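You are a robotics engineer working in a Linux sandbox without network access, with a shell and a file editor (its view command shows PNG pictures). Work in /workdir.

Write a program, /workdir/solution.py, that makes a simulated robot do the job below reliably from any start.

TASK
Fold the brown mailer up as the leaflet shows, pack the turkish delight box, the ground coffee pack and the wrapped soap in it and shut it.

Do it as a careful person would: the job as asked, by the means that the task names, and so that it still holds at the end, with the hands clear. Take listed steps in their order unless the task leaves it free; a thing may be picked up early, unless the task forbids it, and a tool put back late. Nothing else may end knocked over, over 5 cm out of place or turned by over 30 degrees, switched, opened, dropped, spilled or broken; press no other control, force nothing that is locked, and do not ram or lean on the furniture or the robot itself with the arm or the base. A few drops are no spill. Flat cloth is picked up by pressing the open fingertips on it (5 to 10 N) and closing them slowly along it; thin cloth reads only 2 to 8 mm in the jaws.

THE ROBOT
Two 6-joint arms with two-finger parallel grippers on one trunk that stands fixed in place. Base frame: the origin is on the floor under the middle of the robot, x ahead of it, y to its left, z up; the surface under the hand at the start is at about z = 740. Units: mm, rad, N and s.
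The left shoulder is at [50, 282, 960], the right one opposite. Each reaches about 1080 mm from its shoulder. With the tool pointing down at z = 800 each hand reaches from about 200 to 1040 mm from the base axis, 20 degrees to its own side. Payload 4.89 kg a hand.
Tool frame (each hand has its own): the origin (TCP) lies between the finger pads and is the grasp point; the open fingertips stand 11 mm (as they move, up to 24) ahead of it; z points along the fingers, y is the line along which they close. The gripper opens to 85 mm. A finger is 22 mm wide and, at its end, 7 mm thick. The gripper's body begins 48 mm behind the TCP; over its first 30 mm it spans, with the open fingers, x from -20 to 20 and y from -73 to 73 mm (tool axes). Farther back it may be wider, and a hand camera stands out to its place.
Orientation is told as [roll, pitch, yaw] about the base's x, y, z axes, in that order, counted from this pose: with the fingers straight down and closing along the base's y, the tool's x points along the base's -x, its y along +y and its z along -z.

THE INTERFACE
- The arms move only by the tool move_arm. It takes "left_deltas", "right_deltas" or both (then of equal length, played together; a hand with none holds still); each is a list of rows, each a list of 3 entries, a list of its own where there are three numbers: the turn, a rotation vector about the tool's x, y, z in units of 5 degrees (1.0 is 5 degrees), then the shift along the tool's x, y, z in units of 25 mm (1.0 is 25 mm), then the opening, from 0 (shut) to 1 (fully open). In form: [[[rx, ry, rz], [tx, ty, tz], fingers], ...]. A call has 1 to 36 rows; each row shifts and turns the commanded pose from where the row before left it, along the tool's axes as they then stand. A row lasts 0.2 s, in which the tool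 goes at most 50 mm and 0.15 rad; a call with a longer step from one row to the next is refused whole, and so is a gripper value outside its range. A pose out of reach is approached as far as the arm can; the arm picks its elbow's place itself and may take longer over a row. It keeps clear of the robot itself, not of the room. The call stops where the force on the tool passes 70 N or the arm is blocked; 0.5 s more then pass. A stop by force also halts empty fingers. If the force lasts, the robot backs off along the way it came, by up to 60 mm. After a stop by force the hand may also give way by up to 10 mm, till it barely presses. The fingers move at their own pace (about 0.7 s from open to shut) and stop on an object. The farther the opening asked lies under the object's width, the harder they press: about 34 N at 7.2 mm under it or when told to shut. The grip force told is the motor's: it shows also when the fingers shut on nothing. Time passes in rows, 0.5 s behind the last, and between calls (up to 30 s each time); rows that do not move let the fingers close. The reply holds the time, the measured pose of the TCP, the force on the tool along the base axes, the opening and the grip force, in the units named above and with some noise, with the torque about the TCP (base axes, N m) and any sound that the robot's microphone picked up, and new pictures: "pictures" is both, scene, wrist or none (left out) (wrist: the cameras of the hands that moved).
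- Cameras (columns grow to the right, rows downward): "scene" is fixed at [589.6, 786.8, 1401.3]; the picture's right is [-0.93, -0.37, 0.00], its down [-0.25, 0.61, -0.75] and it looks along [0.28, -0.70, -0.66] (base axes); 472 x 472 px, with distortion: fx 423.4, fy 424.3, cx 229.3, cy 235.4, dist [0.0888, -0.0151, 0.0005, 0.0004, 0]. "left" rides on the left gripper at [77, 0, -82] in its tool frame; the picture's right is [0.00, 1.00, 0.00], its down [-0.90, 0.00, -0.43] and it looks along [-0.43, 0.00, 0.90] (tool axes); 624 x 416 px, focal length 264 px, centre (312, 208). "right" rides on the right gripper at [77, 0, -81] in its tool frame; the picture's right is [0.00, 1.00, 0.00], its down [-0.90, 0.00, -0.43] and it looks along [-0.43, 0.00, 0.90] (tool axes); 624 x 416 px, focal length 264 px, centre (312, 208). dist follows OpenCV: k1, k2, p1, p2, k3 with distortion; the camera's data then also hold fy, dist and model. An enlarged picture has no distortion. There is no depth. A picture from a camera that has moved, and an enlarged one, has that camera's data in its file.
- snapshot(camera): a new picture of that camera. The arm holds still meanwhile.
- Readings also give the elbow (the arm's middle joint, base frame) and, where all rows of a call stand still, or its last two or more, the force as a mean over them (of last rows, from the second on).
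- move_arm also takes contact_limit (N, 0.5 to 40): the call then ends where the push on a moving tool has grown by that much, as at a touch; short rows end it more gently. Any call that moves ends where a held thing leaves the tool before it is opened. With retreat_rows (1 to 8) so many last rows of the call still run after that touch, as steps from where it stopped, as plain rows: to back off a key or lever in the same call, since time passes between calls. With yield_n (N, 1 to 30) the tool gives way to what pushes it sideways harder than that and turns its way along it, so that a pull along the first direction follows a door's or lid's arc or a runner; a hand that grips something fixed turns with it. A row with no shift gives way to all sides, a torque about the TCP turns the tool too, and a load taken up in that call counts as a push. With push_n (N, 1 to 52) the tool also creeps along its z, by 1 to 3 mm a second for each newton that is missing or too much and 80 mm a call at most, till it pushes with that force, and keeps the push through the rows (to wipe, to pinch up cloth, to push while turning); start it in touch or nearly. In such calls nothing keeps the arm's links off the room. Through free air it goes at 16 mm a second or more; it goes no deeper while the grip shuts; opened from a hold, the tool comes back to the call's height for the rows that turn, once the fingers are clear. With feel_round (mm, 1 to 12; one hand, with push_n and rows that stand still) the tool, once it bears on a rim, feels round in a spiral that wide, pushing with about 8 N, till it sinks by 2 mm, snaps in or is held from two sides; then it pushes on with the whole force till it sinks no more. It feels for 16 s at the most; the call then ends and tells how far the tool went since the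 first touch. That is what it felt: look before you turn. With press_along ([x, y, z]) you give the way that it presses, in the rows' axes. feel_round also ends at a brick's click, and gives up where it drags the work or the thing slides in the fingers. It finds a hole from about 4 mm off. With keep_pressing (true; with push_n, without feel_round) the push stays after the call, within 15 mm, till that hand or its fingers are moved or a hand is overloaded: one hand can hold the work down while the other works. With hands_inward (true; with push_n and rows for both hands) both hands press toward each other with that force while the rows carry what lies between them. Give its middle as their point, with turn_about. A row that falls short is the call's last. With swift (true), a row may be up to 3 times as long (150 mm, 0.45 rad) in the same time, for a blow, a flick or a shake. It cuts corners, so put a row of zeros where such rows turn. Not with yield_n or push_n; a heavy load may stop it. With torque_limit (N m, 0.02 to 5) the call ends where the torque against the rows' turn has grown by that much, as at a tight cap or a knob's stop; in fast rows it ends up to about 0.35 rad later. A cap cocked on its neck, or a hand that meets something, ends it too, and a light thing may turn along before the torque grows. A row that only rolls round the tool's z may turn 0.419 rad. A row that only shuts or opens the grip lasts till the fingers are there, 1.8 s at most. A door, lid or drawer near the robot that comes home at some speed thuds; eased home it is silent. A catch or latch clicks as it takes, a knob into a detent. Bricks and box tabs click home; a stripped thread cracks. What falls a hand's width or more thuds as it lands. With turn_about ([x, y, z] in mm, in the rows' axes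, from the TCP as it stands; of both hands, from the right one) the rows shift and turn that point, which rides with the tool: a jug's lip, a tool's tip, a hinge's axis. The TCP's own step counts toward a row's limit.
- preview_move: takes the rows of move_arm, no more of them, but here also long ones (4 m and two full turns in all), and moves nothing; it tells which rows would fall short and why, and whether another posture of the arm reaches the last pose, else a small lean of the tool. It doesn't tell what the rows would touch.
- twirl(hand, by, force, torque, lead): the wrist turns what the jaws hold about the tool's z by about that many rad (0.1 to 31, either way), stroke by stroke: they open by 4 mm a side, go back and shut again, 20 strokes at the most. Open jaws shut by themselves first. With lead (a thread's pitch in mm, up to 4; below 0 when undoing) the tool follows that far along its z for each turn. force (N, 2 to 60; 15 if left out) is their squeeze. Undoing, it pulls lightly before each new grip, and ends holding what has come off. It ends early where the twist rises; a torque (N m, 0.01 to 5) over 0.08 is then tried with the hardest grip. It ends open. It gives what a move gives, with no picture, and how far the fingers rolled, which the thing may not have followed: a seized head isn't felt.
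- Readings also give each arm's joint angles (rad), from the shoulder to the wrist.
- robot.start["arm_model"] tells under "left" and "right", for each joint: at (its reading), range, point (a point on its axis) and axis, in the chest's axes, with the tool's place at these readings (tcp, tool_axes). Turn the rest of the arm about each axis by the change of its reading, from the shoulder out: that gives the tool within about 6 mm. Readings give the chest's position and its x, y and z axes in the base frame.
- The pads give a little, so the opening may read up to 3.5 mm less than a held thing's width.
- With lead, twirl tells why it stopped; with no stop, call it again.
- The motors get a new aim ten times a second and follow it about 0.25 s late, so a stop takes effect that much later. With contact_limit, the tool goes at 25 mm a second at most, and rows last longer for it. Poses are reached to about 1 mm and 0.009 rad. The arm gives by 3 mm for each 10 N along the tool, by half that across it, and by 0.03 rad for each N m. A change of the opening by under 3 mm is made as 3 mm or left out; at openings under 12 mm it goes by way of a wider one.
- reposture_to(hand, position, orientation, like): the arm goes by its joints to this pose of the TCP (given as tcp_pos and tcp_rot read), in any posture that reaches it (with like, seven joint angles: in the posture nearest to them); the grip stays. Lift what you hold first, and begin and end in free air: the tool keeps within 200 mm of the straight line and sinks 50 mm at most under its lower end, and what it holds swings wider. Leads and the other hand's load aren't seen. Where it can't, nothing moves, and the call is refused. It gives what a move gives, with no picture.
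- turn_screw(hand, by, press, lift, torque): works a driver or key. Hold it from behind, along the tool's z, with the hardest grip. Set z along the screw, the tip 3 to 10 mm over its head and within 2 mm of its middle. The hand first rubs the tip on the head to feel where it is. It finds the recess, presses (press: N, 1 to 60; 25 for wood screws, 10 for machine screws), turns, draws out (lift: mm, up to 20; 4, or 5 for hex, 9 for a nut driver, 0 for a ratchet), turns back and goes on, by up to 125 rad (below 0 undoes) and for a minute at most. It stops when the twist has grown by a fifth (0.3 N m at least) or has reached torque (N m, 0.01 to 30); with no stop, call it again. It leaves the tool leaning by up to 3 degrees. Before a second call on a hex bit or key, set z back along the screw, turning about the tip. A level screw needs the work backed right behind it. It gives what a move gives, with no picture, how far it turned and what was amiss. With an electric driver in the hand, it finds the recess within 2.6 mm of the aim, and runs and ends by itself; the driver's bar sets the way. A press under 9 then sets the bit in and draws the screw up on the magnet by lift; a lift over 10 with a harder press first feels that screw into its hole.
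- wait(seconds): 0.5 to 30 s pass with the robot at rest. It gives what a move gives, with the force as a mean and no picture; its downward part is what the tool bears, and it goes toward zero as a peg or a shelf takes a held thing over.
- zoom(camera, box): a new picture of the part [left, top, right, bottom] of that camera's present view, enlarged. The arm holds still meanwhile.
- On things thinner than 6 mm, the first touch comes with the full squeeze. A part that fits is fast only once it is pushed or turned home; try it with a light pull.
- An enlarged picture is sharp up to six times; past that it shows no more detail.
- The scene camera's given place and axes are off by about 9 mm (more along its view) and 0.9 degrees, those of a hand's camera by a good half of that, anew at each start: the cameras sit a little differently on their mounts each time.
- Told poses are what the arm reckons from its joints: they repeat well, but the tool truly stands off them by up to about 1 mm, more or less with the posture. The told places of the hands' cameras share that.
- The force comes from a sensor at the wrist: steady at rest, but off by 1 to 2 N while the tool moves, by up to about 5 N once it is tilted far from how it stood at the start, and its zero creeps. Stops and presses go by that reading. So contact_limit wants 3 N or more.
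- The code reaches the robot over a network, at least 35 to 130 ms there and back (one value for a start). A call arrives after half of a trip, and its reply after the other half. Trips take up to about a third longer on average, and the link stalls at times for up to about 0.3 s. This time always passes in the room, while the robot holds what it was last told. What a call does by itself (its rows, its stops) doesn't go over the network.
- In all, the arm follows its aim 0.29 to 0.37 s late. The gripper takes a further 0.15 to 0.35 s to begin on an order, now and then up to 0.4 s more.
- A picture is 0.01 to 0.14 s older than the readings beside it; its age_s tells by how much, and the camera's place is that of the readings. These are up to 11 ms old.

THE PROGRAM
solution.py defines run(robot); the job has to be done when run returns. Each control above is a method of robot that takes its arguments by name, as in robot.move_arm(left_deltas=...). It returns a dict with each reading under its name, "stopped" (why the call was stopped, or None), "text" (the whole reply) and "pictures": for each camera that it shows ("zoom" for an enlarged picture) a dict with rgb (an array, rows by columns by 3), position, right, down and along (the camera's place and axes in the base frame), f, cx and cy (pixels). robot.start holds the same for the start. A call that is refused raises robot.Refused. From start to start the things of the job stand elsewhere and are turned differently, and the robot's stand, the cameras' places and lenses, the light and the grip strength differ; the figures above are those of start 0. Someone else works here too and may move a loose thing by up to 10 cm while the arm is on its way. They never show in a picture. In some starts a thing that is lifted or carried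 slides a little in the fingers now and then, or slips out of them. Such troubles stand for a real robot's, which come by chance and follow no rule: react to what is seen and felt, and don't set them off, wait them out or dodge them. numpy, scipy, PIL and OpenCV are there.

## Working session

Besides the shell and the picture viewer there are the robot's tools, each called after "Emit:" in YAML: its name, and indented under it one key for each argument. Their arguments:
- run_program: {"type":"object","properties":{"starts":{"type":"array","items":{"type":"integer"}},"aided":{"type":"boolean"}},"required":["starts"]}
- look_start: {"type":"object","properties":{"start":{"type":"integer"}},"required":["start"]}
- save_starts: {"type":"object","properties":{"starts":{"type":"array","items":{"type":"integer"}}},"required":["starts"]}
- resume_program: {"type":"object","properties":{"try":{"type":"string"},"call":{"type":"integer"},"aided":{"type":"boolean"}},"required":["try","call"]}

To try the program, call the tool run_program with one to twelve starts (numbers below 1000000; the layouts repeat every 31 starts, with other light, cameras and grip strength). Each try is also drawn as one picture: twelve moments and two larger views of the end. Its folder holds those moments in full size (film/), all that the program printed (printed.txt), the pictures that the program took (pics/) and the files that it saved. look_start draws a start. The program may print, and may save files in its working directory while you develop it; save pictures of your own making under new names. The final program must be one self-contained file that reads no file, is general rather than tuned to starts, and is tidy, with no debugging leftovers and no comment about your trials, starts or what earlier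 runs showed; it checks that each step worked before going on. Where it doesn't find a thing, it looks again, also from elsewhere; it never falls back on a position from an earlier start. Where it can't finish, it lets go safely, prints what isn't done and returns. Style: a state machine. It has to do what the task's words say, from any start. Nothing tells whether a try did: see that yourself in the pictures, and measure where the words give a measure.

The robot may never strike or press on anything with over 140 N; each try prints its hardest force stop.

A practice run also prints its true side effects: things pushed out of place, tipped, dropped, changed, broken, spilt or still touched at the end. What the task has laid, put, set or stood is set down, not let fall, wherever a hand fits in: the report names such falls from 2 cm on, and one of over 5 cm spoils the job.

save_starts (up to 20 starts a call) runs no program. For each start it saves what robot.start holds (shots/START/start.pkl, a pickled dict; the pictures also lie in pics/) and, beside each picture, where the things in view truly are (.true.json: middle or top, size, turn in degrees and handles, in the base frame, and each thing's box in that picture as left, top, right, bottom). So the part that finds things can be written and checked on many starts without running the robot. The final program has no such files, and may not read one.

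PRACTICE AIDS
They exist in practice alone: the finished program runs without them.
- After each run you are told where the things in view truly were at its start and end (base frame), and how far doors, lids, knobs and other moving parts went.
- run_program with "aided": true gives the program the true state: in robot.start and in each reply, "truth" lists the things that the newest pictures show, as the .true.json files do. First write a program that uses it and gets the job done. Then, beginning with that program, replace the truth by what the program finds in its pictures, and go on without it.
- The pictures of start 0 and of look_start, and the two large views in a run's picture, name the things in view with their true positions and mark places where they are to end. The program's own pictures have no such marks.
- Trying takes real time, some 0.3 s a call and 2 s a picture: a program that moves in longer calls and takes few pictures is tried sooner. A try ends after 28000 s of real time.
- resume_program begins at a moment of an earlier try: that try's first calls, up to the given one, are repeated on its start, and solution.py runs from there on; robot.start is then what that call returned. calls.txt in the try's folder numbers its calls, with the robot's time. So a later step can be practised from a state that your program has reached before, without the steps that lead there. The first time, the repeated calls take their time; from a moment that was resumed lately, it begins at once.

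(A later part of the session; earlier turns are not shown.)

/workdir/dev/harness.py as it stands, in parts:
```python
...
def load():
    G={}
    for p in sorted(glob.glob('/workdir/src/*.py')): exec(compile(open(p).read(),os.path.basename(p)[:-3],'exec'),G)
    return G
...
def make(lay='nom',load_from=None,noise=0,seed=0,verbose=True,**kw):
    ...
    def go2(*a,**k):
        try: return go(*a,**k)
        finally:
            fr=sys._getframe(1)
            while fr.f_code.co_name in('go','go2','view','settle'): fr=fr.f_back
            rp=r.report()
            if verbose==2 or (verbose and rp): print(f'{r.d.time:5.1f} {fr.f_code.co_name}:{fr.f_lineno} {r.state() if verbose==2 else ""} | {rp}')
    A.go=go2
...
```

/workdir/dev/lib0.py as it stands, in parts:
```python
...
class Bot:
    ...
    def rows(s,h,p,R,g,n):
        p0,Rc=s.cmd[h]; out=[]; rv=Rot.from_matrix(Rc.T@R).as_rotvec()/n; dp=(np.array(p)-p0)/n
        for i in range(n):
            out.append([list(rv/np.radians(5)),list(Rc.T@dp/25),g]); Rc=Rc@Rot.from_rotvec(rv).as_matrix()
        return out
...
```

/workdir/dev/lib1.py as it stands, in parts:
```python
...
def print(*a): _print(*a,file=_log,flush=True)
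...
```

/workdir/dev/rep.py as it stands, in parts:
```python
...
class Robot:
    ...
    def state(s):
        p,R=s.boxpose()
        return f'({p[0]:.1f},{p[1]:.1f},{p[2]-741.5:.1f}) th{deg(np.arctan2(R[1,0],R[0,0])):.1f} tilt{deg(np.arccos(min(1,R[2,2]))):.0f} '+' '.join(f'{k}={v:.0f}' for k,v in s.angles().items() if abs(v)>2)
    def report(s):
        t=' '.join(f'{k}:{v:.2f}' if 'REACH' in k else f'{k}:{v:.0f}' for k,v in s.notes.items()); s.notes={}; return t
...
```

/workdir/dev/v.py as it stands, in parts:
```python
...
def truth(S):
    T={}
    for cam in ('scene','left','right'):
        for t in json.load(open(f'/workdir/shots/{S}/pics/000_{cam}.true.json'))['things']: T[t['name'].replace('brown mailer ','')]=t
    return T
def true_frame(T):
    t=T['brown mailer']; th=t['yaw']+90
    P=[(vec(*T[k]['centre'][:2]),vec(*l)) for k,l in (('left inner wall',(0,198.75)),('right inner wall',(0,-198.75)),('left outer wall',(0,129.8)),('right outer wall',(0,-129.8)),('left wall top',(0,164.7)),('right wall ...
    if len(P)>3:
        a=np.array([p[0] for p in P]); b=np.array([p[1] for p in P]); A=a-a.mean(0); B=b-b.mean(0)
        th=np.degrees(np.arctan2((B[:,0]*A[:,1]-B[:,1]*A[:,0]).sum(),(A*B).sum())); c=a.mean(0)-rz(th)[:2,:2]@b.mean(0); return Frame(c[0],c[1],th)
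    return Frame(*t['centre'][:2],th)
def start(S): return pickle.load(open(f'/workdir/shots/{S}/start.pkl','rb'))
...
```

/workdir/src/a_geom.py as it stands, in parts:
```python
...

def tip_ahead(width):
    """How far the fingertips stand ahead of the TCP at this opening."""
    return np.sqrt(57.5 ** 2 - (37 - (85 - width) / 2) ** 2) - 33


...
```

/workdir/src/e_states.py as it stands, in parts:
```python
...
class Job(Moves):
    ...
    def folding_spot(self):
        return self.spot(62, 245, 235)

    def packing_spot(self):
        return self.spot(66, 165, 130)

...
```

```bash
cd /workdir && cat dev/rep.py dev/s.py dev/aid.py; cat dev/lg.sh
```

```text
"""Local stand-in for the simulated robot (my own approximate model), for designing moves."""
import numpy as np, mujoco, cv2, pickle
from scipy.spatial.transform import Rotation as Rot
from scipy.spatial import ConvexHull
R0=np.diag([-1.,1.,-1.]); H=('left','right'); rad=np.radians; deg=np.degrees
def V(*a): return np.array(a,float)
def rect(x0,x1,y0,y1): return [(x0,y0),(x1,y0),(x1,y1),(x0,y1)]
def panels():
    P={}
    base=[rect(-61.5,61.5,-89.35,89.35)]
    for s in (1,-1):
        base+=[rect(-61.5,61.5,93.85*s,98.2*s),rect(-61.5,-45,89.35*s,93.85*s),rect(-21,21,89.35*s,93.85*s),rect(45,61.5,89.35*s,93.85*s)]
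    P['base']=(None,(0,0),None,0,base)
    P['FW']=('base',(-61.5,0),(0,1,0),190,[rect(-124.3,-61.5,-95,95)])
    P['BW']=('base',(61.5,0),(0,-1,0),190,[rect(61.5,124.6,-95,95)])
    P['LID']=('BW',(124.6,0),(0,-1,0),175,[rect(124.6,243.5,-87.3,87.3)])
    P['TF']=('LID',(243.5,0),(0,-1,0),168,[rect(243.5,300,-72,72)]+[[(243.5,72*s),(243.5,84*s),(288,80*s),(297,76*s),(299,72*s)] for s in(1,-1)])
    ear=[(3,0),(3,53),(6,56),(42,56),(55,36),(61,0)]
    wing=[(126,87.3),(126,95),(128,103),(135,114),(150,127),(176,143),(216,143),(238,87.3)]
    for s,n in((1,'L'),(-1,'R')):
        ax=(s,0,0)
        P[n+'FE']=('FW',(0,95*s),ax,58,[[(-61.5-h,s*(95+d)) for h,d in ear]])
        P[n+'BE']=('BW',(0,95*s),ax,58,[[(61.5+h,s*(95+d)) for h,d in ear]])
        P[n+'OW']=('base',(0,98.2*s),ax,126,[rect(-63,63,98.2*s,161.4*s)])
        P[n+'WT']=(n+'OW',(0,161.4*s),ax,116,[rect(-58,58,161.4*s,168*s)])
        P[n+'IW']=(n+'WT',(0,168*s),ax,116,[rect(-58,58,168*s,229.3*s),rect(-43,-23,229.3*s,232*s),rect(23,43,229.3*s,232*s)])
        P[n+'LW']=('LID',(0,87.3*s),ax,112,[[(x,y*s) for x,y in wing[:5]+[(176,143),(176,87.3)]],rect(176,216,87.3*s,143*s),[(216,87.3*s),(216,143*s),(238,87.3*s)]])
    return P
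PAN=panels()
def ahead(w): return 11+np.sqrt(57.5**2-(37-(85-w)/2)**2)-44
def f(v): return ' '.join('%.6g'%x for x in np.ravel(v))
def arm_points(h,p,R):
    "shoulder, elbow, wrist points of the UR arm, and the share of its reach in use"
    s=1 if h=='left' else -1; B=V(60,420*s,960); W=p-242*R[:,2]; d=(W-B)[:2]; r=np.linalg.norm(d)
    a=np.arctan2(d[1],d[0])+s*np.arcsin(min(1,134/r)); u=V(np.cos(a),np.sin(a),0); n=V(-u[1],u[0],0)
    a5=np.cross(R[:,2],n); sing=np.linalg.norm(a5); a5/=sing
    P5=W-100*a5; P4=P5+s*127*n; q=V((P4-B)@u,P4[2]-B[2]); D=np.linalg.norm(q)
    c=np.clip((425**2+D*D-391**2)/(2*425*D),-1,1); e=np.arctan2(q[1],q[0])+np.arccos(c)
    E=B+425*(u*np.cos(e)+V(0,0,1)*np.sin(e))-7*s*n
    x6=a5; roll=np.arctan2(np.cross(-x6,R[:,0])@R[:,2],-x6@R[:,0])
    return dict(B=B,E=E,P4=P4,P5=P5,W=W,reach=D/815,roll=deg(roll),sing=sing,n=n*s,a5=a5)
def arm_caps(h,p,R):
    A=arm_points(h,p,R); z=R[:,2]
    return A,[(A['B']-138*A['n'],A['E']-131*A['n'],56),(A['E'],A['E']-131*A['n'],58),(A['E'],A['P4'],42),(A['P4']-20*0*A['n'],A['P5'],42),(A['P5']-22*A['a5'],A['W'],42),(A['W']-22*z,A['W']+90*z,41)]
def segdist(a,b,c,d):
    t=np.linspace(0,1,25)[:,None]; P=a+(b-a)*t; u=d-c; s=np.clip((P-c)@u/(u@u),0,1)[:,None]
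    return np.linalg.norm(P-(c+u*s),axis=1).min()
def build(edge,tray,goods,mu_f,dt,mu_c=0.45):
    assets=[]; 
    def prism(name,pts3): assets.append(f'<mesh name="{name}" vertex="{f(np.array(pts3)/1000)}"/>'); return name
    def body(n):
        par,hp,ax,L,polys=PAN[n]; o=V(*hp); po=V(*PAN[par][1]) if par else o
        x=f'<body name="{n}" pos="{f(np.r_[o-po,0]/1000)}">'
        x+='<freejoint name="box"/>' if par is None else f'<joint name="{n}" axis="{f(ax)}" armature="{2e-7*L}" damping="{2.5e-5*L}" frictionloss="{0.06e-3*L}" solreffriction="0.002 1" solimpfriction="0.995 0.999 0.001"/>'
        for i,pl in enumerate(polys):
            q=np.array(pl,float)-o
            if len(q)==4: x+=f'<geom class="card" name="{n}_{i}" type="box" pos="{f(np.r_[q.mean(0),0]/1000)}" size="{f(np.r_[np.ptp(q,axis=0)/2,1.5]/1000)}"/>'
            else: x+=f'<geom class="card" name="{n}_{i}" type="mesh" mesh="{prism(n+str(i),[(a,b,z) for a,b in q for z in(-1.5,1.5)])}"/>'
        return x+''.join(body(k) for k in PAN if PAN[k][0]==n)+'</body>'
    hands=eq=act=mocap=''
    for k,h in enumerate(H):
        ct=f'contype="{2<<k}" conaffinity="{1|(4>>k)}"'
        x=f'<body name="{h}" gravcomp="1"><inertial pos="0 0 0" mass="2" diaginertia="0.02 0.02 0.02"/>'
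        for i,a in enumerate(np.eye(3)): x+=f'<joint name="{h}{i}" type="slide" axis="{f(a)}" stiffness="{3300 if i==2 else 6000}" damping="200"/>'
        x+=f'<joint name="{h}r" type="ball" stiffness="33" damping="1.6"/>'
        G=lambda nm,rest:f'<geom class="hand" {ct} name="{h}.{nm}" {rest}/>'
        x+=G('palm','type="box" pos="0 0 -0.076" size="0.030 0.0375 0.012"')+G('body','type="cylinder" pos="0 0 -0.113" size="0.0385 0.035"')
        x+=G('cam','type="box" pos="0.086 0 -0.093" size="0.014 0.014 0.016"')+G('stalk','type="box" pos="0.058 0 -0.106" size="0.024 0.009 0.005"')+G('pack','type="box" pos="-0.045 0 -0.1025" size="0.011 0.02 0.0225"')
        for s,n in((1,'a'),(-1,'b')):
            for l,hx,ht,hl in(('link',19.5,5,33),('coup',11,5,27),('drv',17,7,21)): x+=G(l+n,f'type="box" size="{f(V(hx,ht,hl)/1000)}" pos="0 0 -0.06"')
            x+=f'<body name="{h}{n}" gravcomp="1"><inertial pos="0 0 0" mass="0.15" diaginertia="1e-5 1e-5 1e-5"/><joint name="{h}{n}y" type="slide" axis="0 {s} 0" damping="40" range="0 0.0427" solreflimit="0.003 1"/><joint name="{h}{n}z" type="slide" axis="0 0 1"/>'
            pad=[(a,s*b,z) for b in(0,7) for a,z in((-11,-37.5),(11,-37.5),(-11,-3),(11,-3),(-8,0),(8,0))]
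            x+=G('pad'+n,f'type="box" pos="0 {s*0.0035} -0.01875" size="0.011 0.0035 0.01875"')
            x+=G('carrier'+n,f'type="mesh" mesh="{prism(h+n+"c",[(a,s*b,z) for a in(-7.5,7.5) for b,z in((7,-6),(11,-7),(13.5,-32),(7,-32))])}"')
            x+=G('foll'+n,f'type="mesh" mesh="{prism(h+n+"f",[(a,s*b,z) for a in(-13.5,13.5) for b,z in((7,-31),(14,-31),(31,-47),(27,-57),(2,-49),(2,-38))])}"')+'</body>'
            q=np.linspace(0,42.7,30); c=np.polyfit(q/1000,ahead(2*q)/1000,4)[::-1]
            eq+=f'<joint joint1="{h}{n}z" joint2="{h}{n}y" polycoef="{f(c)}" solref="0.003 1" solimp="0.99 0.999 0.001"/>'
        eq+=f'<joint joint1="{h}ay" joint2="{h}by" solref="0.003 1" solimp="0.99 0.999 0.001"/>'
        act+=f'<position name="{h}" joint="{h}ay" kp="18900" forcerange="-68 68"/>'
        hands+=x+'</body>'
        for i,(L,r) in enumerate(((425,56),(131,58),(391,42),(127,42),(122,42),(112,41))):
            mocap+=f'<body name="{h}arm{i}" mocap="true"><geom name="{h}.arm{i}" type="capsule" size="{r/1000} {L/2000}" contype="8" conaffinity="16" rgba="0.6 0.7 0.8 1"/></body>'
    things=''
    for n,(c,yaw,size,col) in goods.items():
        things+=f'<body name="{n}" pos="{f(V(*c)/1000)}" euler="0 0 {yaw}"><freejoint name="{n}"/><geom name="{n}" type="box" size="{f(V(*size)/2000)}" mass="{dict(delight=0.08,coffee=0.025,soap=0.05)[n]}" friction="0.6" rgba="{f(col)} 1"/></body>'
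    tr=f'<body pos="{f(V(*tray,740)/1000)}"><geom name="tray" type="box" pos="0 0 0.002" size="0.125 0.13 0.002" rgba="0.9 0.9 0.8 1"/>'
    for i,(a,b) in enumerate(((1,0),(-1,0),(0,1),(0,-1))): tr+=f'<geom name="trayrim{i}" type="box" pos="{0.122*a} {0.127*b} 0.007" size="{0.003 if a else 0.125} {0.003 if b else 0.13} 0.007" rgba="0.9 0.9 0.8 1"/>'
    box=body('base')
    return f'''<mujoco><option timestep="{dt}" integrator="implicitfast" cone="elliptic" impratio="5" noslip_iterations="0"><flag midphase="disable"/></option>
<default><geom solref="0.003 1" solimp="0.98 0.998 0.001" friction="0.45"/><default class="card"><geom friction="{mu_c}" density="170" conaffinity="17" contype="17" rgba="0.8 0.62 0.38 1"/></default><default class="hand"><geom friction="{mu_f} 0.005" condim="4" mass="0" rgba="0.3 0.3 0.32 1"/></default></default>
<asset>{"".join(assets)}</asset><worldbody><geom name="table" type="box" pos="{edge/1000+0.35} 0.1 0.72" size="0.35 0.65 0.02" rgba="0.75 0.8 0.7 1"/>{tr}</body>{box}{hands}{mocap}{things}</worldbody>
<equality>{eq}</equality><actuator>{act}</actuator></mujoco>'''
GOODS={'delight':((710,-120,755),-90,(85,52,22),(0.95,0.6,0.7)),'coffee':((775,-215,754),-90,(70,45,20),(0.35,0.2,0.15)),'soap':((835,-115,754),-90,(60,42,20),(0.5,0.8,0.5))}
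class Refused(Exception): pass
class Robot:
    Refused=Refused
    def __init__(s,c=(773,206),th=9,edge=575,tray=(770,-165),goods=GOODS,mu_f=0.6,dt=0.001,angles=None,spring=0.44,seed=0,bias=0.0,mu_c=0.45):
        s.m=m=mujoco.MjModel.from_xml_string(build(edge,tray,goods,mu_f,dt,mu_c)); s.d=d=mujoco.MjData(m); s.edge=edge; s.spring=spring; s.goods=list(goods)
        s.names=[n for n in PAN if n!='base']; s.jid=np.array([m.joint(n).id for n in s.names]); s.qa=m.jnt_qposadr[s.jid]
        s.ty=np.array([0.81e-3*PAN[n][3] for n in s.names]); s.spring=spring*np.array([1.13 if n[1:] in('FE','BE') else 0.92 if n in('FW','BW') else 1 for n in s.names]); s.rest=np.zeros(len(s.names)); s.mx=np.zeros(len(s.names))
        s.box=m.joint('box').qposadr[0]; d.qpos[s.box:s.box+7]=[c[0]/1000,c[1]/1000,0.7415,np.cos(rad(th)/2),0,0,np.sin(rad(th)/2)]
        for n,(a,mx) in (angles or {}).items(): i=s.names.index(n); d.qpos[s.qa[i]]=rad(a); s.rest[i]=a; s.mx[i]=mx
        s.cmd={'left':(V(649,240,975),R0.copy()),'right':(V(623,-182,995),R0.copy())}; s.g={h:85. for h in H}; s.gc=dict(s.g)
        rng=np.random.default_rng(seed); s.bias={h:rng.normal(0,1,3)*bias for h in H}
        s.ha={h:m.joint(h+'0').qposadr[0] for h in H}; s.fa={h:m.joint(h+'ay').qposadr[0] for h in H}
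        s.lk={h:[[m.geom(f'{h}.{l}{n}').id for l in('link','coup','drv')] for n in 'ab'] for h in H}
        for h in H:
            for g in np.ravel(s.lk[h]): m.geom_sameframe[g]=0
            s.aim(h,*s.cmd[h]); a=s.ha[h]; d.qpos[a:a+7]=m.qpos_spring[a:a+7]
            for n in 'ab': a=m.joint(h+n+'y').qposadr[0]; d.qpos[a:a+2]=(0.0425,0.011)
        s.lastw={h:-1 for h in H}; s.n=int(round(0.01/dt)); s.frames=[]; s.film=None; s.notes={}; s.press={h:0. for h in H}; s.calls=0
        s.arms(); s.run(0.1); s.start=s.reply()
    def aim(s,h,p,R):
        a=s.ha[h]; s.m.qpos_spring[a:a+3]=(p+s.bias[h])/1000; q=np.zeros(4); mujoco.mju_mat2Quat(q,np.ascontiguousarray(R).ravel()); s.m.qpos_spring[a+3:a+7]=q
    def pose(s,h):
        a=s.ha[h]; R=np.zeros(9); mujoco.mju_quat2Mat(R,s.d.qpos[a+3:a+7].copy()); return s.d.qpos[a:a+3]*1000-s.bias[h],R.reshape(3,3)
    def width(s,h): return s.d.qpos[s.fa[h]]*2000
    def force(s,h):
        F=np.zeros(3); c6=np.zeros(6); m,d=s.m,s.d; root=m.body(h).id
        for i in range(d.ncon):
            c=d.contact[i]; a,b=m.body_rootid[m.geom_bodyid[c.geom]]==root
            if a!=b: mujoco.mj_contactForce(m,d,i,c6); F+=(1 if b else -1)*c.frame.reshape(3,3).T@c6[:3]
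        return F
    def links(s,h):
        w=s.width(h)
        if abs(w-s.lastw[h])<0.2: return
        s.lastw[h]=w; w=np.clip(w,0,85.4); t=ahead(w); A=V(13.2,-77.5); B=V(w/2+7.5,t-44.5); C=V(w/2+25.5,t-51); D=V(30.6,-83.5)
        v=C-D; L=np.linalg.norm(v); e=np.arctan2(v[1],v[0])-np.arccos(np.clip((31.7**2+L*L-47.6**2)/(2*31.7*L),-1,1)); E=D+31.7*V(np.cos(e),np.sin(e))
        for sg,ids in zip((1,-1),s.lk[h]):
            for g,(a,b) in zip(ids,((A,B),(E,C),(D,E))):
                mid=(a+b)/2000; u=b-a; an=-np.arctan2(sg*u[0],u[1]); s.m.geom_pos[g]=(0,sg*mid[0],mid[1]); s.m.geom_quat[g]=(np.cos(an/2),np.sin(an/2),0,0)
    def note(s,k,v):
        if v>s.notes.get(k,-1e9): s.notes[k]=v
    def arms(s):
        C={}
        for h in H:
            p,R=s.pose(h); A,caps=arm_caps(h,p,R); C[h]=caps[2:]+[(p-140*R[:,2],p-60*R[:,2],40)]
            if A['reach']>0.985: s.note(h+' REACH',A['reach'])
            if abs(A['roll'])>168: s.note(h+' ROLL',abs(A['roll']))
            if A['sing']<0.3: s.note(h+' SINGULAR',1-A['sing'])
            for i,(a,b,r) in enumerate(caps):
                k=s.m.body(f'{h}arm{i}').mocapid[0]; s.d.mocap_pos[k]=(a+b)/2000; q=np.zeros(4); mujoco.mju_quatZ2Vec(q,b-a); s.d.mocap_quat[k]=q
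                for e in(a,b):
                    if e[0]+r>s.edge and e[2]-r<770: s.note(h+' ARM LOW',770-e[2]+r)
        gap=min(segdist(a,b,c,d)-r-q for a,b,r in C['left'] for c,d,q in C['right'])
        if gap<20: s.note('ARMS NEAR',-gap)
    def tick(s):
        m,d=s.m,s.d; a=deg(d.qpos[s.qa]); s.mx=np.maximum(s.mx,np.abs(a)); S=np.maximum(9,np.minimum(np.minimum(s.spring*s.mx+4,s.spring*155)*1.075,s.mx))
        up=np.where(s.rest>=0,S,np.minimum(S,33)); dn=np.where(s.rest<=0,S,np.minimum(S,33))
        s.rest=np.clip(s.rest,a-up,a+dn); m.qpos_spring[s.qa]=rad(s.rest); m.jnt_stiffness[s.jid]=s.ty/rad(S)
        for i,h in enumerate(H):
            s.gc[h]+=np.clip(s.g[h]-s.gc[h],-1.25,1.25); d.ctrl[i]=(s.gc[h] if s.gc[h]>0.01 else -8)/2000; s.links(h)
        mujoco.mj_step(m,d,s.n)
    def survey(s):
        m,d=s.m,s.d; c6=np.zeros(6); acc={}
        for i in range(d.ncon):
            n=sorted(m.geom(g).name.split('_')[0] for g in d.contact[i].geom)
            if '.' in n[0]+n[1]:
                mujoco.mj_contactForce(m,d,i,c6); n=[x.replace('left.','l.').replace('right.','r.') for x in n]; k='/'.join(sorted(n,key=lambda x:'.' not in x)); acc[k]=acc.get(k,0)+c6[0]
        for k,v in acc.items():
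            if v>0.15: s.note(k,v)
    def run(s,T,target=None,stop=None):
        n=max(1,int(round(T/0.01))); a=dict(s.cmd)
        rv={h:Rot.from_matrix(a[h][1].T@target[h][1]).as_rotvec() for h in target or {}}
        for i in range(1,n+1):
            for h in rv:
                s.cmd[h]=(a[h][0]+(target[h][0]-a[h][0])*i/n,a[h][1]@Rot.from_rotvec(rv[h]*i/n).as_matrix()); s.aim(h,s.cmd[h][0]-(0,0,s.press[h]),s.cmd[h][1])
            if rv and i%4==0: s.arms()
            s.tick()
            if i%5==0:
                s.survey()
                if stop and stop(): return True
            if s.film and s.d.time>=s.film[1]: s.film[1]=s.d.time+s.film[0]; s.shot()
    def move_arm(s,left_deltas=None,right_deltas=None,pictures=None,contact_limit=None,push_n=None,keep_pressing=False,press_along=None):
        rows={h:r for h,r in zip(H,(left_deltas,right_deltas)) if r is not None}; n=len(next(iter(rows.values()))); why=None; s.calls+=1
        for h,r in rows.items():
            if len(r)!=n or not 1<=n<=36 or any(np.linalg.norm(x[0])*rad(5)>(0.419 if abs(x[0][0])+abs(x[0][1])<1e-6 else 0.15) or np.linalg.norm(x[1])>2 or not 0<=x[2]<=1 for x in r): raise Refused('rows')
            if not push_n and s.press[h]: s.cmd[h]=(s.cmd[h][0]-(0,0,s.press[h]),s.cmd[h][1]); s.press[h]=0
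        F0={h:s.force(h) for h in rows}
        for i in range(n):
            T=0.2; tg={}
            for h,r in rows.items():
                p,R=s.cmd[h]; tg[h]=(p+R@(V(*r[i][1])*25),R@Rot.from_rotvec(V(*r[i][0])*rad(5)).as_matrix())
                if abs(r[i][2]*85-s.g[h])>1 and np.linalg.norm(r[i][0])+np.linalg.norm(r[i][1])<1e-6: T=max(T,abs(r[i][2]*85-s.width(h))/125)
                s.g[h]=r[i][2]*85
                if contact_limit: T=max(T,np.linalg.norm(r[i][1]))
                if push_n: s.press[h]+=np.clip((push_n-s.force(h)[2])*0.2,-3,3)
            lim=contact_limit or 70
            if s.run(T,tg,lambda:any(np.linalg.norm(s.force(h)-(F0[h] if contact_limit else 0))>lim for h in rows)):
                why='contact' if contact_limit else 'force'
                if not contact_limit: s.note('FORCE STOP',70)
                for h in rows: s.cmd[h]=s.pose(h); s.aim(h,*s.cmd[h])
                break
        s.run(0.3); return s.reply(why)
    def wait(s,seconds): s.run(min(seconds,0.5)); return s.reply()
    def boxpose(s):
        q=s.d.qpos[s.box:s.box+7]; return q[:3]*1000,Rot.from_quat(np.r_[q[4:],q[3]]).as_matrix()
    def angles(s): return dict(zip(s.names,deg(s.d.qpos[s.qa])))
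    def state(s):
        p,R=s.boxpose()
        return f'({p[0]:.1f},{p[1]:.1f},{p[2]-741.5:.1f}) th{deg(np.arctan2(R[1,0],R[0,0])):.1f} tilt{deg(np.arccos(min(1,R[2,2]))):.0f} '+' '.join(f'{k}={v:.0f}' for k,v in s.angles().items() if abs(v)>2)
    def report(s):
        t=' '.join(f'{k}:{v:.2f}' if 'REACH' in k else f'{k}:{v:.0f}' for k,v in s.notes.items()); s.notes={}; return t
    def reply(s,why=None):
        r=dict(t=s.d.time,stopped=why,text='',pictures={})
        for i,h in enumerate(H):
            p,R=s.pose(h); r.update({h+'_tcp_pos':p,h+'_tcp_rot':Rot.from_matrix(R@R0).as_euler('xyz'),h+'_wrist_force':s.force(h),h+'_wrist_torque':np.zeros(3),h+'_grip_width':round(s.width(h),1),h+'_finger_force':max(0,-s.d.actuator_force[i]/2)})
        return r
    def save(s,fn): pickle.dump(dict(q=s.d.qpos.copy(),v=s.d.qvel.copy(),t=s.d.time,**{k:getattr(s,k) for k in('rest','mx','cmd','g','gc','press')}),open(fn,'wb'))
    def load(s,fn):
        D=pickle.load(open(fn,'rb')); s.d.qpos[:]=D.pop('q'); s.d.qvel[:]=D.pop('v'); s.d.time=D.pop('t'); s.__dict__.update(D)
        for h in H: s.aim(h,s.cmd[h][0]-(0,0,s.press[h]),s.cmd[h][1])
        s.arms(); s.run(0.05); s.start=s.reply(); s.notes={}
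    def faces(s):
        if not hasattr(s,'_F'):
            m=s.m; s._F=[]
                t=m.geom_type[g]; z=m.geom_size[g]
                if t==6: v=np.array([(a,b,c) for a in(-1,1) for b in(-1,1) for c in(-1,1)])*z
                elif t==7: i=m.geom_dataid[g]; v=m.mesh_vert[m.mesh_vertadr[i]:][:m.mesh_vertnum[i]].astype(float)
                else:
                    an=np.arange(10)*np.pi/5; rings=[(1,z[1]),(1,-z[1])]+([(.6,z[1]+.8*z[0]),(.6,-z[1]-.8*z[0])] if t==3 else [])
                    v=np.array([(k*z[0]*np.cos(a),k*z[0]*np.sin(a),hh) for a in an for k,hh in rings])
                hull=ConvexHull(v*1000); fs={}
                for e,sx in zip(hull.equations,hull.simplices): fs.setdefault(tuple(np.round(e[:3],2)+0),[e,set()])[1].update(sx)
                s._F.append((v*1000,[(e,list(ix)) for e,ix in fs.values()]))
        return s._F
    def render(s,az,el,centre,half,size=(420,360),skip=()):
        W,Hh=size; a,e=rad(az),rad(el); back=V(np.cos(a)*np.cos(e),np.sin(a)*np.cos(e),np.sin(e)); right=V(-np.sin(a),np.cos(a),0); A=np.array([right,np.cross(right,back),-back]); k=W/2/half
        img=np.full((Hh,W,3),255,np.uint8); Z=np.full((Hh,W),1e9); ID=np.zeros((Hh,W),int); fid=0
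        for g,(v,fs) in enumerate(s.faces()):
            if any(x in s.m.geom(g).name for x in skip): continue
            R=A@s.d.geom_xmat[g].reshape(3,3); q=(v@R.T+A@(s.d.geom_xpos[g]*1000-centre))*k+(W/2,Hh/2,0)
            for eq,ix in fs:
                n=R@eq[:3]
                if n[2]>-0.02: continue
                pts=q[ix]; x0,y0=np.maximum(0,np.floor(pts[:,:2].min(0))).astype(int); x1,y1=np.minimum((W,Hh),np.ceil(pts[:,:2].max(0))+1).astype(int)
                if x0>=x1 or y0>=y1: continue
                mk=np.zeros((y1-y0,x1-x0),np.uint8); cv2.fillConvexPoly(mk,cv2.convexHull(np.round((pts[:,:2]-(x0,y0))*16).astype(np.int32)),1,shift=4)
                z=np.clip(pts[0,2]-(n[0]*(np.arange(x0,x1)-pts[0,0])[None]+n[1]*(np.arange(y0,y1)-pts[0,1])[:,None])/n[2],pts[:,2].min(),pts[:,2].max())
                mk=(mk>0)&(z<Z[y0:y1,x0:x1]); Z[y0:y1,x0:x1][mk]=z[mk]; fid+=1; ID[y0:y1,x0:x1][mk]=fid
                img[y0:y1,x0:x1][mk]=s.m.geom_rgba[g,2::-1]*255*(0.62+0.38*max(0,n@V(-.4,-.6,-.69)))
        ed=(ID!=np.roll(ID,1,0))|(ID!=np.roll(ID,1,1)); img[ed]=img[ed]*0.6
        return img
    view=dict(views=((200,30),),half=260,off=(30,0,70),skip=())
    def shot(s,tag=''):
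        mujoco.mj_kinematics(s.m,s.d); p,R=s.boxpose(); v=s.view
        for az,el in v['views']:
            im=s.render(az,el,V(p[0],p[1],740)+v['off'],v['half'],skip=v['skip']); cv2.putText(im,f'{s.d.time:.1f} {tag}',(3,14),0,0.5,(200,0,200),1); s.frames.append(im)
    def montage(s,fn,cols=4):
        F=s.frames+[np.zeros_like(s.frames[0])]*(-len(s.frames)%cols); cv2.imwrite(fn,np.vstack([np.hstack(F[i:i+cols]) for i in range(0,len(F),cols)])); s.frames=[]
"""usage: s.py layout from|- state[=savename],... [key=value ...]"""
from harness import *
lay,frm,stages=sys.argv[1:4]; o=dict(film=0,views=((215,25),),half=330,off=(40,0,70),cols=6,noise=0,seed=0,skip=('arm0','arm1','arm2'),kw=dict(mu_c=0.3),t0=0,save=1,v=1)
for a in sys.argv[4:]: k,v=a.split('=',1); o[k]=eval(v)
ALL='survey raise_back stand_back stand_front fold_ears=earsL fold_ears=earsR roll_sides=sideR roll_sides=sideL pack=p1 pack=p2 pack=p3 crease_tuck shut'.split()
if stages=='all': stages=','.join(ALL[0 if frm=='-' else [a.split('=')[-1] for a in ALL].index(frm)+1:])
G,r,j=make(lay,None if frm=='-' else frm,noise=o['noise'],seed=o['seed'],verbose=o['v'],**o['kw']); r.view={k:o[k] for k in('views','half','off','skip')}
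r.film=[o['film'],r.d.time+o['t0']] if o['film'] else None
try:
    for st in stages.split(','):
        n,*args=st.split('=')[0].split(':'); out=getattr(j,n)(*[eval(a,G) for a in args]); print('==',st,f'{r.d.time:.0f}s',r.state(),out)
        if o['save']: j.save(st.split('=')[-1])
    j.goods()
except G['Trouble'] as e: print('TROUBLE',e,r.state())
finally:
    if o['film']: r.shot('end'); r.montage('/workdir/m.png',o['cols'])


# ================================================================ DEVELOPMENT AID
import sys, pickle, time, traceback
np.set_printoptions(precision=1, suppress=True, linewidth=200)
_log = open('log.txt', 'w')
def log(*a): print(*a, file=_log, flush=True)
SHORT = lambda k: {'lid': 'LID'}.get(k, ''.join(w[0] for w in k.split()).upper())
TNAME = {'front': 'front wall', 'back': 'back wall', 'lid': 'lid', 'tuck': 'tuck flap', **{(a, s): f'{HAND[s]} {b}' for s in HAND for a, b in
         {'front ear': 'front ear', 'back ear': 'back ear', 'outer': 'outer wall', 'top': 'wall top', 'inner': 'inner wall', 'wing': 'lid wing'}.items()}}
class Spy:
    """wraps the robot: counts calls, keeps the truth"""
    def __init__(s, r, base=0):
        s.r = r; s.start = r.start; s.Refused = r.Refused; s.n = base; s.truth = {}; s.fresh = {}; s.note(r.start); s.aided = 'truth' in r.start; s.t = 0
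    def note(s, rep):
        s.t = rep.get('t', 0)
        if rep.get('truth'):
            s.fresh = {t['name'].replace('brown mailer ', ''): t for t in rep['truth']}; s.truth.update(s.fresh)
    def __getattr__(s, k):
        def f(**kw):
            rep = getattr(s.r, k)(**kw); s.n += 1; s.note(rep)
            odd = [l for l in rep['text'].split('\n') if l and not l.startswith(('t:', 'left_', 'right_', 'chest', 'truth')) and 'joints allow' not in l]
            if odd and (k not in ('snapshot', 'zoom') or 'heard' in rep['text']): log('      TEXT', ' | '.join(odd)[:330])
            return rep
        return f
    def frame(s):
        T = s.truth; t = T['brown mailer']; th = t['yaw'] + 90; F = s.fresh
        if 'left outer wall' in F and 'right outer wall' in F:
            d = vec(*T['left outer wall']['pivot']) - vec(*T['right outer wall']['pivot']); th = np.degrees(np.arctan2(-d[0], d[1]))
        return Frame(t['centre'][0], t['centre'][1], (th + 90) % 180 - 90)
    def good(s, g):
        t = s.truth[g.name]
        return Frame(t['centre'][0], t['centre'][1], (t['yaw'] + (0 if g.name == DELIGHT.name else 90) + 70) % 180 - 70)
    def peek(s):
        s.snapshot(camera='scene'); f = s.frame()
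        return f"({f.x:.0f},{f.y:.0f},{f.yaw:.1f}) t{s.truth['brown mailer']['tilt']} " + ' '.join(f"{SHORT(k)}={t['now']:.0f}" for k, t in sorted(s.fresh.items()) if abs(t.get('now', 0)) > 2.5)
def fs(f): return f"({f.x:.1f},{f.y:.1f},{f.yaw:.1f})" if f is not None else 'None'
def instrument(robot, peek=True, override=True, base=0):
    G = globals(); spy = Spy(robot, base); job = Job(spy); A = job.arms; go = A.go; data = []
    peek = peek and spy.aided; override = override and spy.aided
    def keep(**k):
        data.append(k); pickle.dump(data, open('data.pkl', 'wb'))
    def caller():
        fr = sys._getframe(2)
        while fr.f_code.co_name in ('go', 'go2', 'view', 'view2', 'settle', '<genexpr>', 'found_again'): fr = fr.f_back
        return fr.f_code.co_name
    def go2(frame, paths, *a, **k):
        try: return go(frame, paths, *a, **k)
        finally:
            box = job.box or ROOM; R = rz(-box.yaw); who = caller()
            log(f"#{spy.n} t{A.reply['t']:.0f} {who}", *[f"{HAND[h][0]}:{box.local(A.measured(h).tip)} e{R @ (A.measured(h).tip - A.aim[h].tip)} F{R @ A.force(h)} w{A.width(h)}" for h in paths])
            if peek and who not in ('look', 'survey', 'park'):
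                log('      ', spy.peek())
                if who in ('pick', 'lay', 'release', 'set_down'): log('      ', *[f"{g.name.split()[1]}{spy.frame().local(vec(*spy.truth[g.name]['centre']))} y{spy.good(g).yaw - spy.frame().yaw:.0f} t{spy.truth[g.name]['tilt']}" + ('' if g.name in spy.fresh else '?') for g in GOODS if g.name in spy.truth])
    A.go = go2
    view = job.view
    def view2(side, *a, **k):
        v = view(side, *a, **k); v.n = spy.n; v.side = side; seen = dict(spy.fresh)
        if spy.aided: spy.snapshot(camera='scene'); spy.fresh = {**spy.fresh, **seen}
        keep(kind='view', n=v.n, side=side, who=caller(), mount=job.mounts[side], truth=dict(spy.truth), fresh=list(spy.fresh), frame=tuple(spy.frame()) if spy.aided else None,
             hands={h: tuple(A.measured(h)) for h in HAND}, widths={h: A.width(h) for h in HAND}, box=job.box and tuple(job.box), folds=dict(job.folds), white=job.white,
             table=job.table and tuple(job.table), tray=job.tray and tuple(job.tray), packed=len(job.packed), camera={k: x for k, x in v.picture.items() if k != 'rgb'})
        return v
    job.view = view2
    fm, fg, cal, ft, fy = (G[k] for k in ('find_mailer', 'find_good', 'calibrate', 'find_table', 'find_tray'))
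    def find_mailer(v, guess, folds, doubts, reach, turn):
        t0 = time.process_time(); s = fm(v, guess, folds, doubts, reach, turn); unsure = [k for o in doubts for k in o[0]]
        keep(kind='mailer', n=v.n, guess=tuple(guess), folds=dict(folds), doubts=doubts, reach=reach, turn=turn, got=(tuple(s.frame), s.folds, s.score))
        msg = f"  SEE #{v.n} {HAND[v.side]} {fs(s.frame)} score {s.score:.3f} {time.process_time() - t0:.1f}s"
        if not spy.aided: log(msg, *[f"{SHORT(TNAME[k])}={s.folds[k]:.0f}" for k in unsure]); return s
        f = spy.frame(); an = {k: spy.truth[TNAME[k]]['now'] for k in unsure}
        bad = not s.frame.near(f, 4 if job.table else 25, 2) or s.score <= Job.SEEN or any(abs(s.folds[k] - an[k]) > 6 for k in an)
        log(msg, 'err', vec(*s.frame) - f, *[f"{SHORT(TNAME[k])}={s.folds[k]:.0f}/{an[k]:.0f}" for k in an], 'WRONG' * bool(bad))
        if bad and override and f.near(guess, reach + 8, turn + 5): return Sighting(f, {**folds, **an}, 1)
        return s
    def find_good(v, white, good, floor_at):
        score, fr = fg(v, white, good, floor_at); keep(kind='good', n=v.n, good=good.name, got=(score, fr and tuple(fr)))
        if not spy.aided: log(f"  GOOD #{v.n} {good.name} {fs(fr)} score {score:.3f}"); return score, fr
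        f = spy.good(good); f = f._replace(yaw=f.yaw + 90 * (good not in GOODS))
        if floor_at(f.origin) is None: log(f"  GOOD #{v.n} {good.name} not here; got {fs(fr)} {score:.3f}", 'WRONG' * bool(score > Job.SEEN)); return (0, None) if override else (score, fr)
        err = None if fr is None else vec(fr.x - f.x, fr.y - f.y, (fr.yaw - f.yaw + 90) % 180 - 90)
        bad = err is None or score <= Job.SURE or np.abs(err).max() > 4
        log(f"  GOOD #{v.n} {good.name} {fs(fr)} score {score:.3f} err", err, 'WRONG' * bool(bad))
        return (1, f) if bad and override else (score, fr)
    def calibrate(*a):
        t0 = time.process_time(); out = cal(*a); log('  CAL', out[0], fs(out[1]), f'{out[2]:.3f} {time.process_time() - t0:.1f}s', 'err', vec(*out[1]) - spy.frame() if spy.aided else ''); return out
    def find_table(*a):
        out = ft(*a); log('  TABLE', fs(out)); return out
    def find_tray(*a):
        out = fy(*a); t = spy.truth.get('cream goods tray'); log('  TRAY', fs(out), t and (t['centre'], t['yaw']))
        if override and (out is None or np.linalg.norm(out.origin[:2] - t['centre'][:2]) > 15): log('  WRONG'); return Frame(*t['centre'][:2], (t['yaw'] + 45) % 90 - 45)
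        return out
    G.update(find_mailer=find_mailer, find_good=find_good, calibrate=calibrate, find_table=find_table, find_tray=find_tray)
    for st in list(State)[:-1]:
        def wrap(name, fn):
            def f():
                log(f'== {name} at call {spy.n} t{spy.t:.0f}')
                open('states.txt', 'a').write(repr((spy.n, name, {k: v for k, v in job.__dict__.items() if k not in ('robot', 'arms') and not callable(v)}, A.held)).replace('\n', '') + '\n')
                try: return fn()
                except Exception as e: log('TROUBLE', repr(e)); raise
            return f
        setattr(job, st.name.lower(), wrap(st.name.lower(), getattr(job, st.name.lower())))
    return job, spy
def resumed(robot, line, **k):
    n, name, D, held = eval(line, {**globals(), 'array': np.array, 'np': np})
    job, spy = instrument(robot, base=n, **k); job.__dict__.update(D); job.arms.held = held
    if spy.aided: log(spy.peek())
    return job, spy, State[name.upper()]
#!/bin/bash
# usage: lg.sh RUN FROM_REGEX TO_REGEX [sed-expression]
awk "!p&&/$2/{p=1;print;next} p{print} p&&/$3/{exit}" /workdir/runs/$1/log.txt | sed "s/  */ /g; s/\[ /[/g; s/\. / /g; s/ t0 / /; s/; the commanded pose is now the measured one//; $4" | awk '/^[#=]/{printf "\n%s",$0;next}{printf " |%s",$0}' | cut -c1-${W:-250}; echo
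```

```bash
cd /workdir && ls shots | head -50; python3 - <<'P'
exec(open('dev/v.py').read())
for S in range(31):
    try: T=truth(S)
    except Exception as e: print(S,e); continue
    f=true_frame(T); tr=[t for k,t in T.items() if 'tray' in k]
    print(S,np.array(f),[ (np.array(t['centre'][:2]),t['yaw']) for t in tr], [k for k in T if 'wall' not in k and 'ear' not in k and 'wing' not in k] if S==0 else '')
P
```

```text
0
1
10
11
12
13
14
15
16
17
18
19
2
20
21
22
23
24
25
26
27
28
29
3
30
4
5
6
7
8
9
0 [773.2 206.2   8.9] [(array([ 770., -165.]), -90.0)] ['brown mailer', 'turkish delight box', 'inside', 'ground coffee pack', 'wrapped soap', 'cream goods tray']
1 [710.1 271.1  14.4] [(array([ 770., -115.]), -90.0)] 
2 [783.8 304.5  14.5] [(array([866., -65.]), -92.0)] 
3 [801.7 314.1  -7.3] [(array([870., -65.]), -90.0)] 
4 [753.8 233.5 -12. ] [(array([ 804., -139.]), 3.0)] 
5 [689.8 270.1   1.9] [(array([ 749., -177.]), -85.0)] 
6 [750.7 210.2  39.3] [(array([ 714., -209.]), 88.0)] 
7 [745.9 204.4  32.1] [(array([ 748., -176.]), 9.0)] 
8 [779.9 209.5  21.9] [(array([ 770., -165.]), -90.0)] 
9 [764.6 306.5  14.8] [(array([ 812., -156.]), -98.0)] 
10 [760.6 156.4  29.3] [(array([ 782., -224.]), -7.0)] 
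11 [735.1 216.6  -7. ] [(array([ 770., -215.]), -90.0)] 
12 [792.  238.3  -0.4] [(array([ 770., -165.]), -90.0)] 
13 [709.6 238.1  21.5] [(array([ 770., -165.]), -90.0)] 
14 [770.  300.1  -1.4] [(array([ 770., -165.]), -90.0)] 
15 [751.4 225.6  35.8] [(array([ 770., -165.]), -90.0)] 
16 [771.8 211.6  -7.9] [(array([ 770., -165.]), -90.0)] 
17 [755.8 217.5  14.6] [(array([ 770., -165.]), -90.0)] 
18 [749.  243.2 -24. ] [] 
19 [734.1 331.6  30.1] [(array([ 718., -101.]), -93.0)] 
20 [756.9 173.1  14.4] [(array([ 784., -234.]), -82.0)] 
21 [744.5 212.4 -19.2] [] 
22 [742.2 226.3   7.1] [(array([ 770., -165.]), -90.0)] 
23 [737.8 239.3  14.2] [(array([ 820., -165.]), -90.0)] 
24 [780.8 277.6  19.1] [(array([ 770., -215.]), -90.0)] 
25 [803.6 272.4  18.2] [] 
26 [792.1 246.4  23.5] [(array([ 770., -215.]), -90.0)] 
27 [715.  269.5  20.3] [(array([ 735., -159.]), 4.0)] 
28 [755.  305.5   2. ] [(array([770., -65.]), -90.0)] 
29 [706.3 209.   29.6] [(array([ 770., -162.]), -89.0)] 
30 [726.6 171.6   8.2] [(array([ 733., -198.]), -91.0)] 
```

```bash
cd /workdir && cat > dev/rows.py <<'P'
"""Records all rows of the job in the replica (in the mailer's frame) -> /tmp/rows.pkl"""
from harness import *
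G,r,j=make('nom',None,verbose=0,mu_c=0.3); A=j.arms; rec=[]; state=['']
dl=A.deltas
def deltas(start,rows):
    fr=sys._getframe(1); side=None
    while fr.f_code.co_name in('go','go2','view','settle','clicky','<dictcomp>'):
        side=side or fr.f_locals.get('side'); fr=fr.f_back
    rec.append((state[0],f'{fr.f_code.co_name}:{fr.f_lineno}',side,j.box and tuple(j.box),[(w.tip-w.axes[:,2]*G['tip_ahead'](w.width),w.axes) for w in rows])); return dl(start,rows)
A.deltas=deltas
st=G['State'].SURVEY
while st.name!='DONE':
    state[0]=st.name; st=getattr(j,st.name.lower())(); print(state[0],r.state(),r.report()[-150:],flush=True)
pickle.dump(dict(rec=rec,fold=tuple(j.folding_spot()),pack=tuple(j.packing_spot())),open('/tmp/rows.pkl','wb'))
P
cd dev && time OMP_NUM_THREADS=1 python3 rows.py | cut -c1-200
```

```text
Traceback (most recent call last):
  File "/workdir/dev/rows.py", line 13, in <module>
    state[0]=st.name; st=getattr(j,st.name.lower())(); print(state[0],r.state(),r.report()[-150:],flush=True)
                         ~~~~~~~~~~~~~~~~~~~~~~~~~~^^
  File "e_states", line 274, in survey
AttributeError: 'NoneType' object has no attribute 'remount'

real	0m3.368s
user	0m3.292s
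sys	0m0.051s
```

```bash
cd /workdir && grep -n "TEXT\|TROUBLE" runs/025_start18/log.txt runs/025_start21/log.txt runs/025_start19/log.txt runs/025_start22/log.txt | cut -c1-420 | head -50; python3 -c "
import pickle,numpy as np
M=pickle.load(open('/workdir/shots/0/start.pkl','rb'))['arm_model']
for h in M: print(h,np.degrees(M[h]['range']).round().tolist(), np.degrees(M[h]['at']).round())"
```

```text
runs/025_start18/log.txt:35:      TEXT right hand out of reach, approached as far as the arm can: row 7 (row 7: the arm would meet the robot's body; short by 13.0 mm and 0.122 rad)
runs/025_start18/log.txt:38:TROUBLE Trouble('a pose is out of reach')
runs/025_start18/log.txt:39:      TEXT right hand out of reach, approached as far as the arm can: row 4 (row 4: the arm would meet the robot's body; short by 39.0 mm and 0.0 rad)
runs/025_start18/log.txt:51:      TEXT right hand out of reach, approached as far as the arm can: row 7 (row 7: the arm would meet the robot's body; short by 14.0 mm and 0.122 rad)
runs/025_start18/log.txt:54:TROUBLE Trouble('a pose is out of reach')
runs/025_start18/log.txt:66:      TEXT right hand out of reach, approached as far as the arm can: row 7 (row 7: the arm would meet the robot's body; short by 14.0 mm and 0.122 rad)
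runs/025_start18/log.txt:69:TROUBLE Trouble('a pose is out of reach')
runs/025_start21/log.txt:35:      TEXT right hand out of reach, approached as far as the arm can: row 7 (row 7: the arm would meet the robot's body; short by 14.0 mm and 0.122 rad)
runs/025_start21/log.txt:38:TROUBLE Trouble('a pose is out of reach')
runs/025_start21/log.txt:39:      TEXT right hand out of reach, approached as far as the arm can: row 4 (row 4: the arm would meet the robot's body; short by 33.0 mm and 0.0 rad)
runs/025_start21/log.txt:51:      TEXT right hand out of reach, approached as far as the arm can: row 7 (row 7: the arm would meet the robot's body; short by 13.0 mm and 0.122 rad)
runs/025_start21/log.txt:54:TROUBLE Trouble('a pose is out of reach')
runs/025_start21/log.txt:55:      TEXT right hand out of reach, approached as far as the arm can: row 4 (row 4: the arm would meet the robot's body; short by 36.0 mm and 0.0 rad)
runs/025_start21/log.txt:67:      TEXT right hand out of reach, approached as far as the arm can: row 7 (row 7: the arm would meet the robot's body; short by 13.0 mm and 0.122 rad)
runs/025_start21/log.txt:70:TROUBLE Trouble('a pose is out of reach')
runs/025_start21/log.txt:71:      TEXT right hand out of reach, approached as far as the arm can: row 4 (row 4: the arm would meet the robot's body; short by 34.0 mm and 0.0 rad)
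runs/025_start19/log.txt:20:TROUBLE Trouble('the tray is not to be seen')
runs/025_start19/log.txt:117:      TEXT stopped in row 4 (left hand): the held thing left the tool; the commanded pose is now the measured one
runs/025_start19/log.txt:207:      TEXT heard: click, click | stopped in row 17 (right hand): the force on the tool changed by as much as was asked; the commanded pose now lies on the row's line, as far along as the tool got
runs/025_start19/log.txt:248:      TEXT heard: click, click | stopped in row 15 (left hand): the force on the tool changed by as much as was asked; the commanded pose now lies on the row's line, as far along as the tool got
runs/025_start19/log.txt:290:      TEXT stopped in row 18 (right hand): the force on the tool changed by as much as was asked; the commanded pose now lies on the row's line, as far along as the tool got
runs/025_start19/log.txt:421:      TEXT left hand out of reach, approached as far as the arm can: row 5 (row 5: joint 4 at its end (1 is at the shoulder); short by 11.0 mm and 0.0 rad)
runs/025_start19/log.txt:424:TROUBLE Trouble('a pose is out of reach')
runs/025_start19/log.txt:427:      TEXT left hand out of reach, approached as far as the arm can: row 4 (row 4: joint 4 at its end (1 is at the shoulder); short by 35.0 mm and 0.0 rad)
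runs/025_start19/log.txt:445:TROUBLE Trouble('the right hand missed the wing')
runs/025_start19/log.txt:460:TROUBLE Trouble('the right hand missed the wing')
runs/025_start22/log.txt:87:      TEXT stopped in row 4 (left hand): the held thing left the tool; the commanded pose is now the measured one
runs/025_start22/log.txt:188:      TEXT stopped in row 16 (right hand): the force on the tool changed by as much as was asked; the commanded pose now lies on the row's line, as far along as the tool got
runs/025_start22/log.txt:193:TROUBLE Trouble('the right inner wall does not lie against the outer one')
runs/025_start22/log.txt:236:      TEXT heard: click, click | stopped in row 17 (right hand): the force on the tool changed by as much as was asked; the commanded pose now lies on the row's line, as far along as the tool got
runs/025_start22/log.txt:277:      TEXT heard: click, click | stopped in row 16 (left hand): the force on the tool changed by as much as was asked; the commanded pose now lies on the row's line, as far along as the tool got
runs/025_start22/log.txt:298:TROUBLE Trouble('the turkish delight box is no longer where it was')
runs/025_start22/log.txt:334:      TEXT stopped in row 6 (right hand): the force on the tool changed by as much as was asked; the commanded pose now lies on the row's line, as far along as the tool got
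runs/025_start22/log.txt:451:      TEXT stopped in row 18 (right hand): the force on the tool changed by as much as was asked; the commanded pose now lies on the row's line, as far along as the tool got
left [[-170.0, 170.0], [-95.0, 112.0], [0.0, 0.0], [2.0, 164.0], [-66.0, 273.0], [-170.0, 170.0], [-175.0, 175.0]] [  4.  19.   0.  93. 112.  90.   4.]
right [[-170.0, 170.0], [-95.0, 112.0], [0.0, 0.0], [2.0, 164.0], [-66.0, 273.0], [-170.0, 170.0], [-175.0, 175.0]] [ 10.  17.   0.  92. 109.  90.  10.]
```

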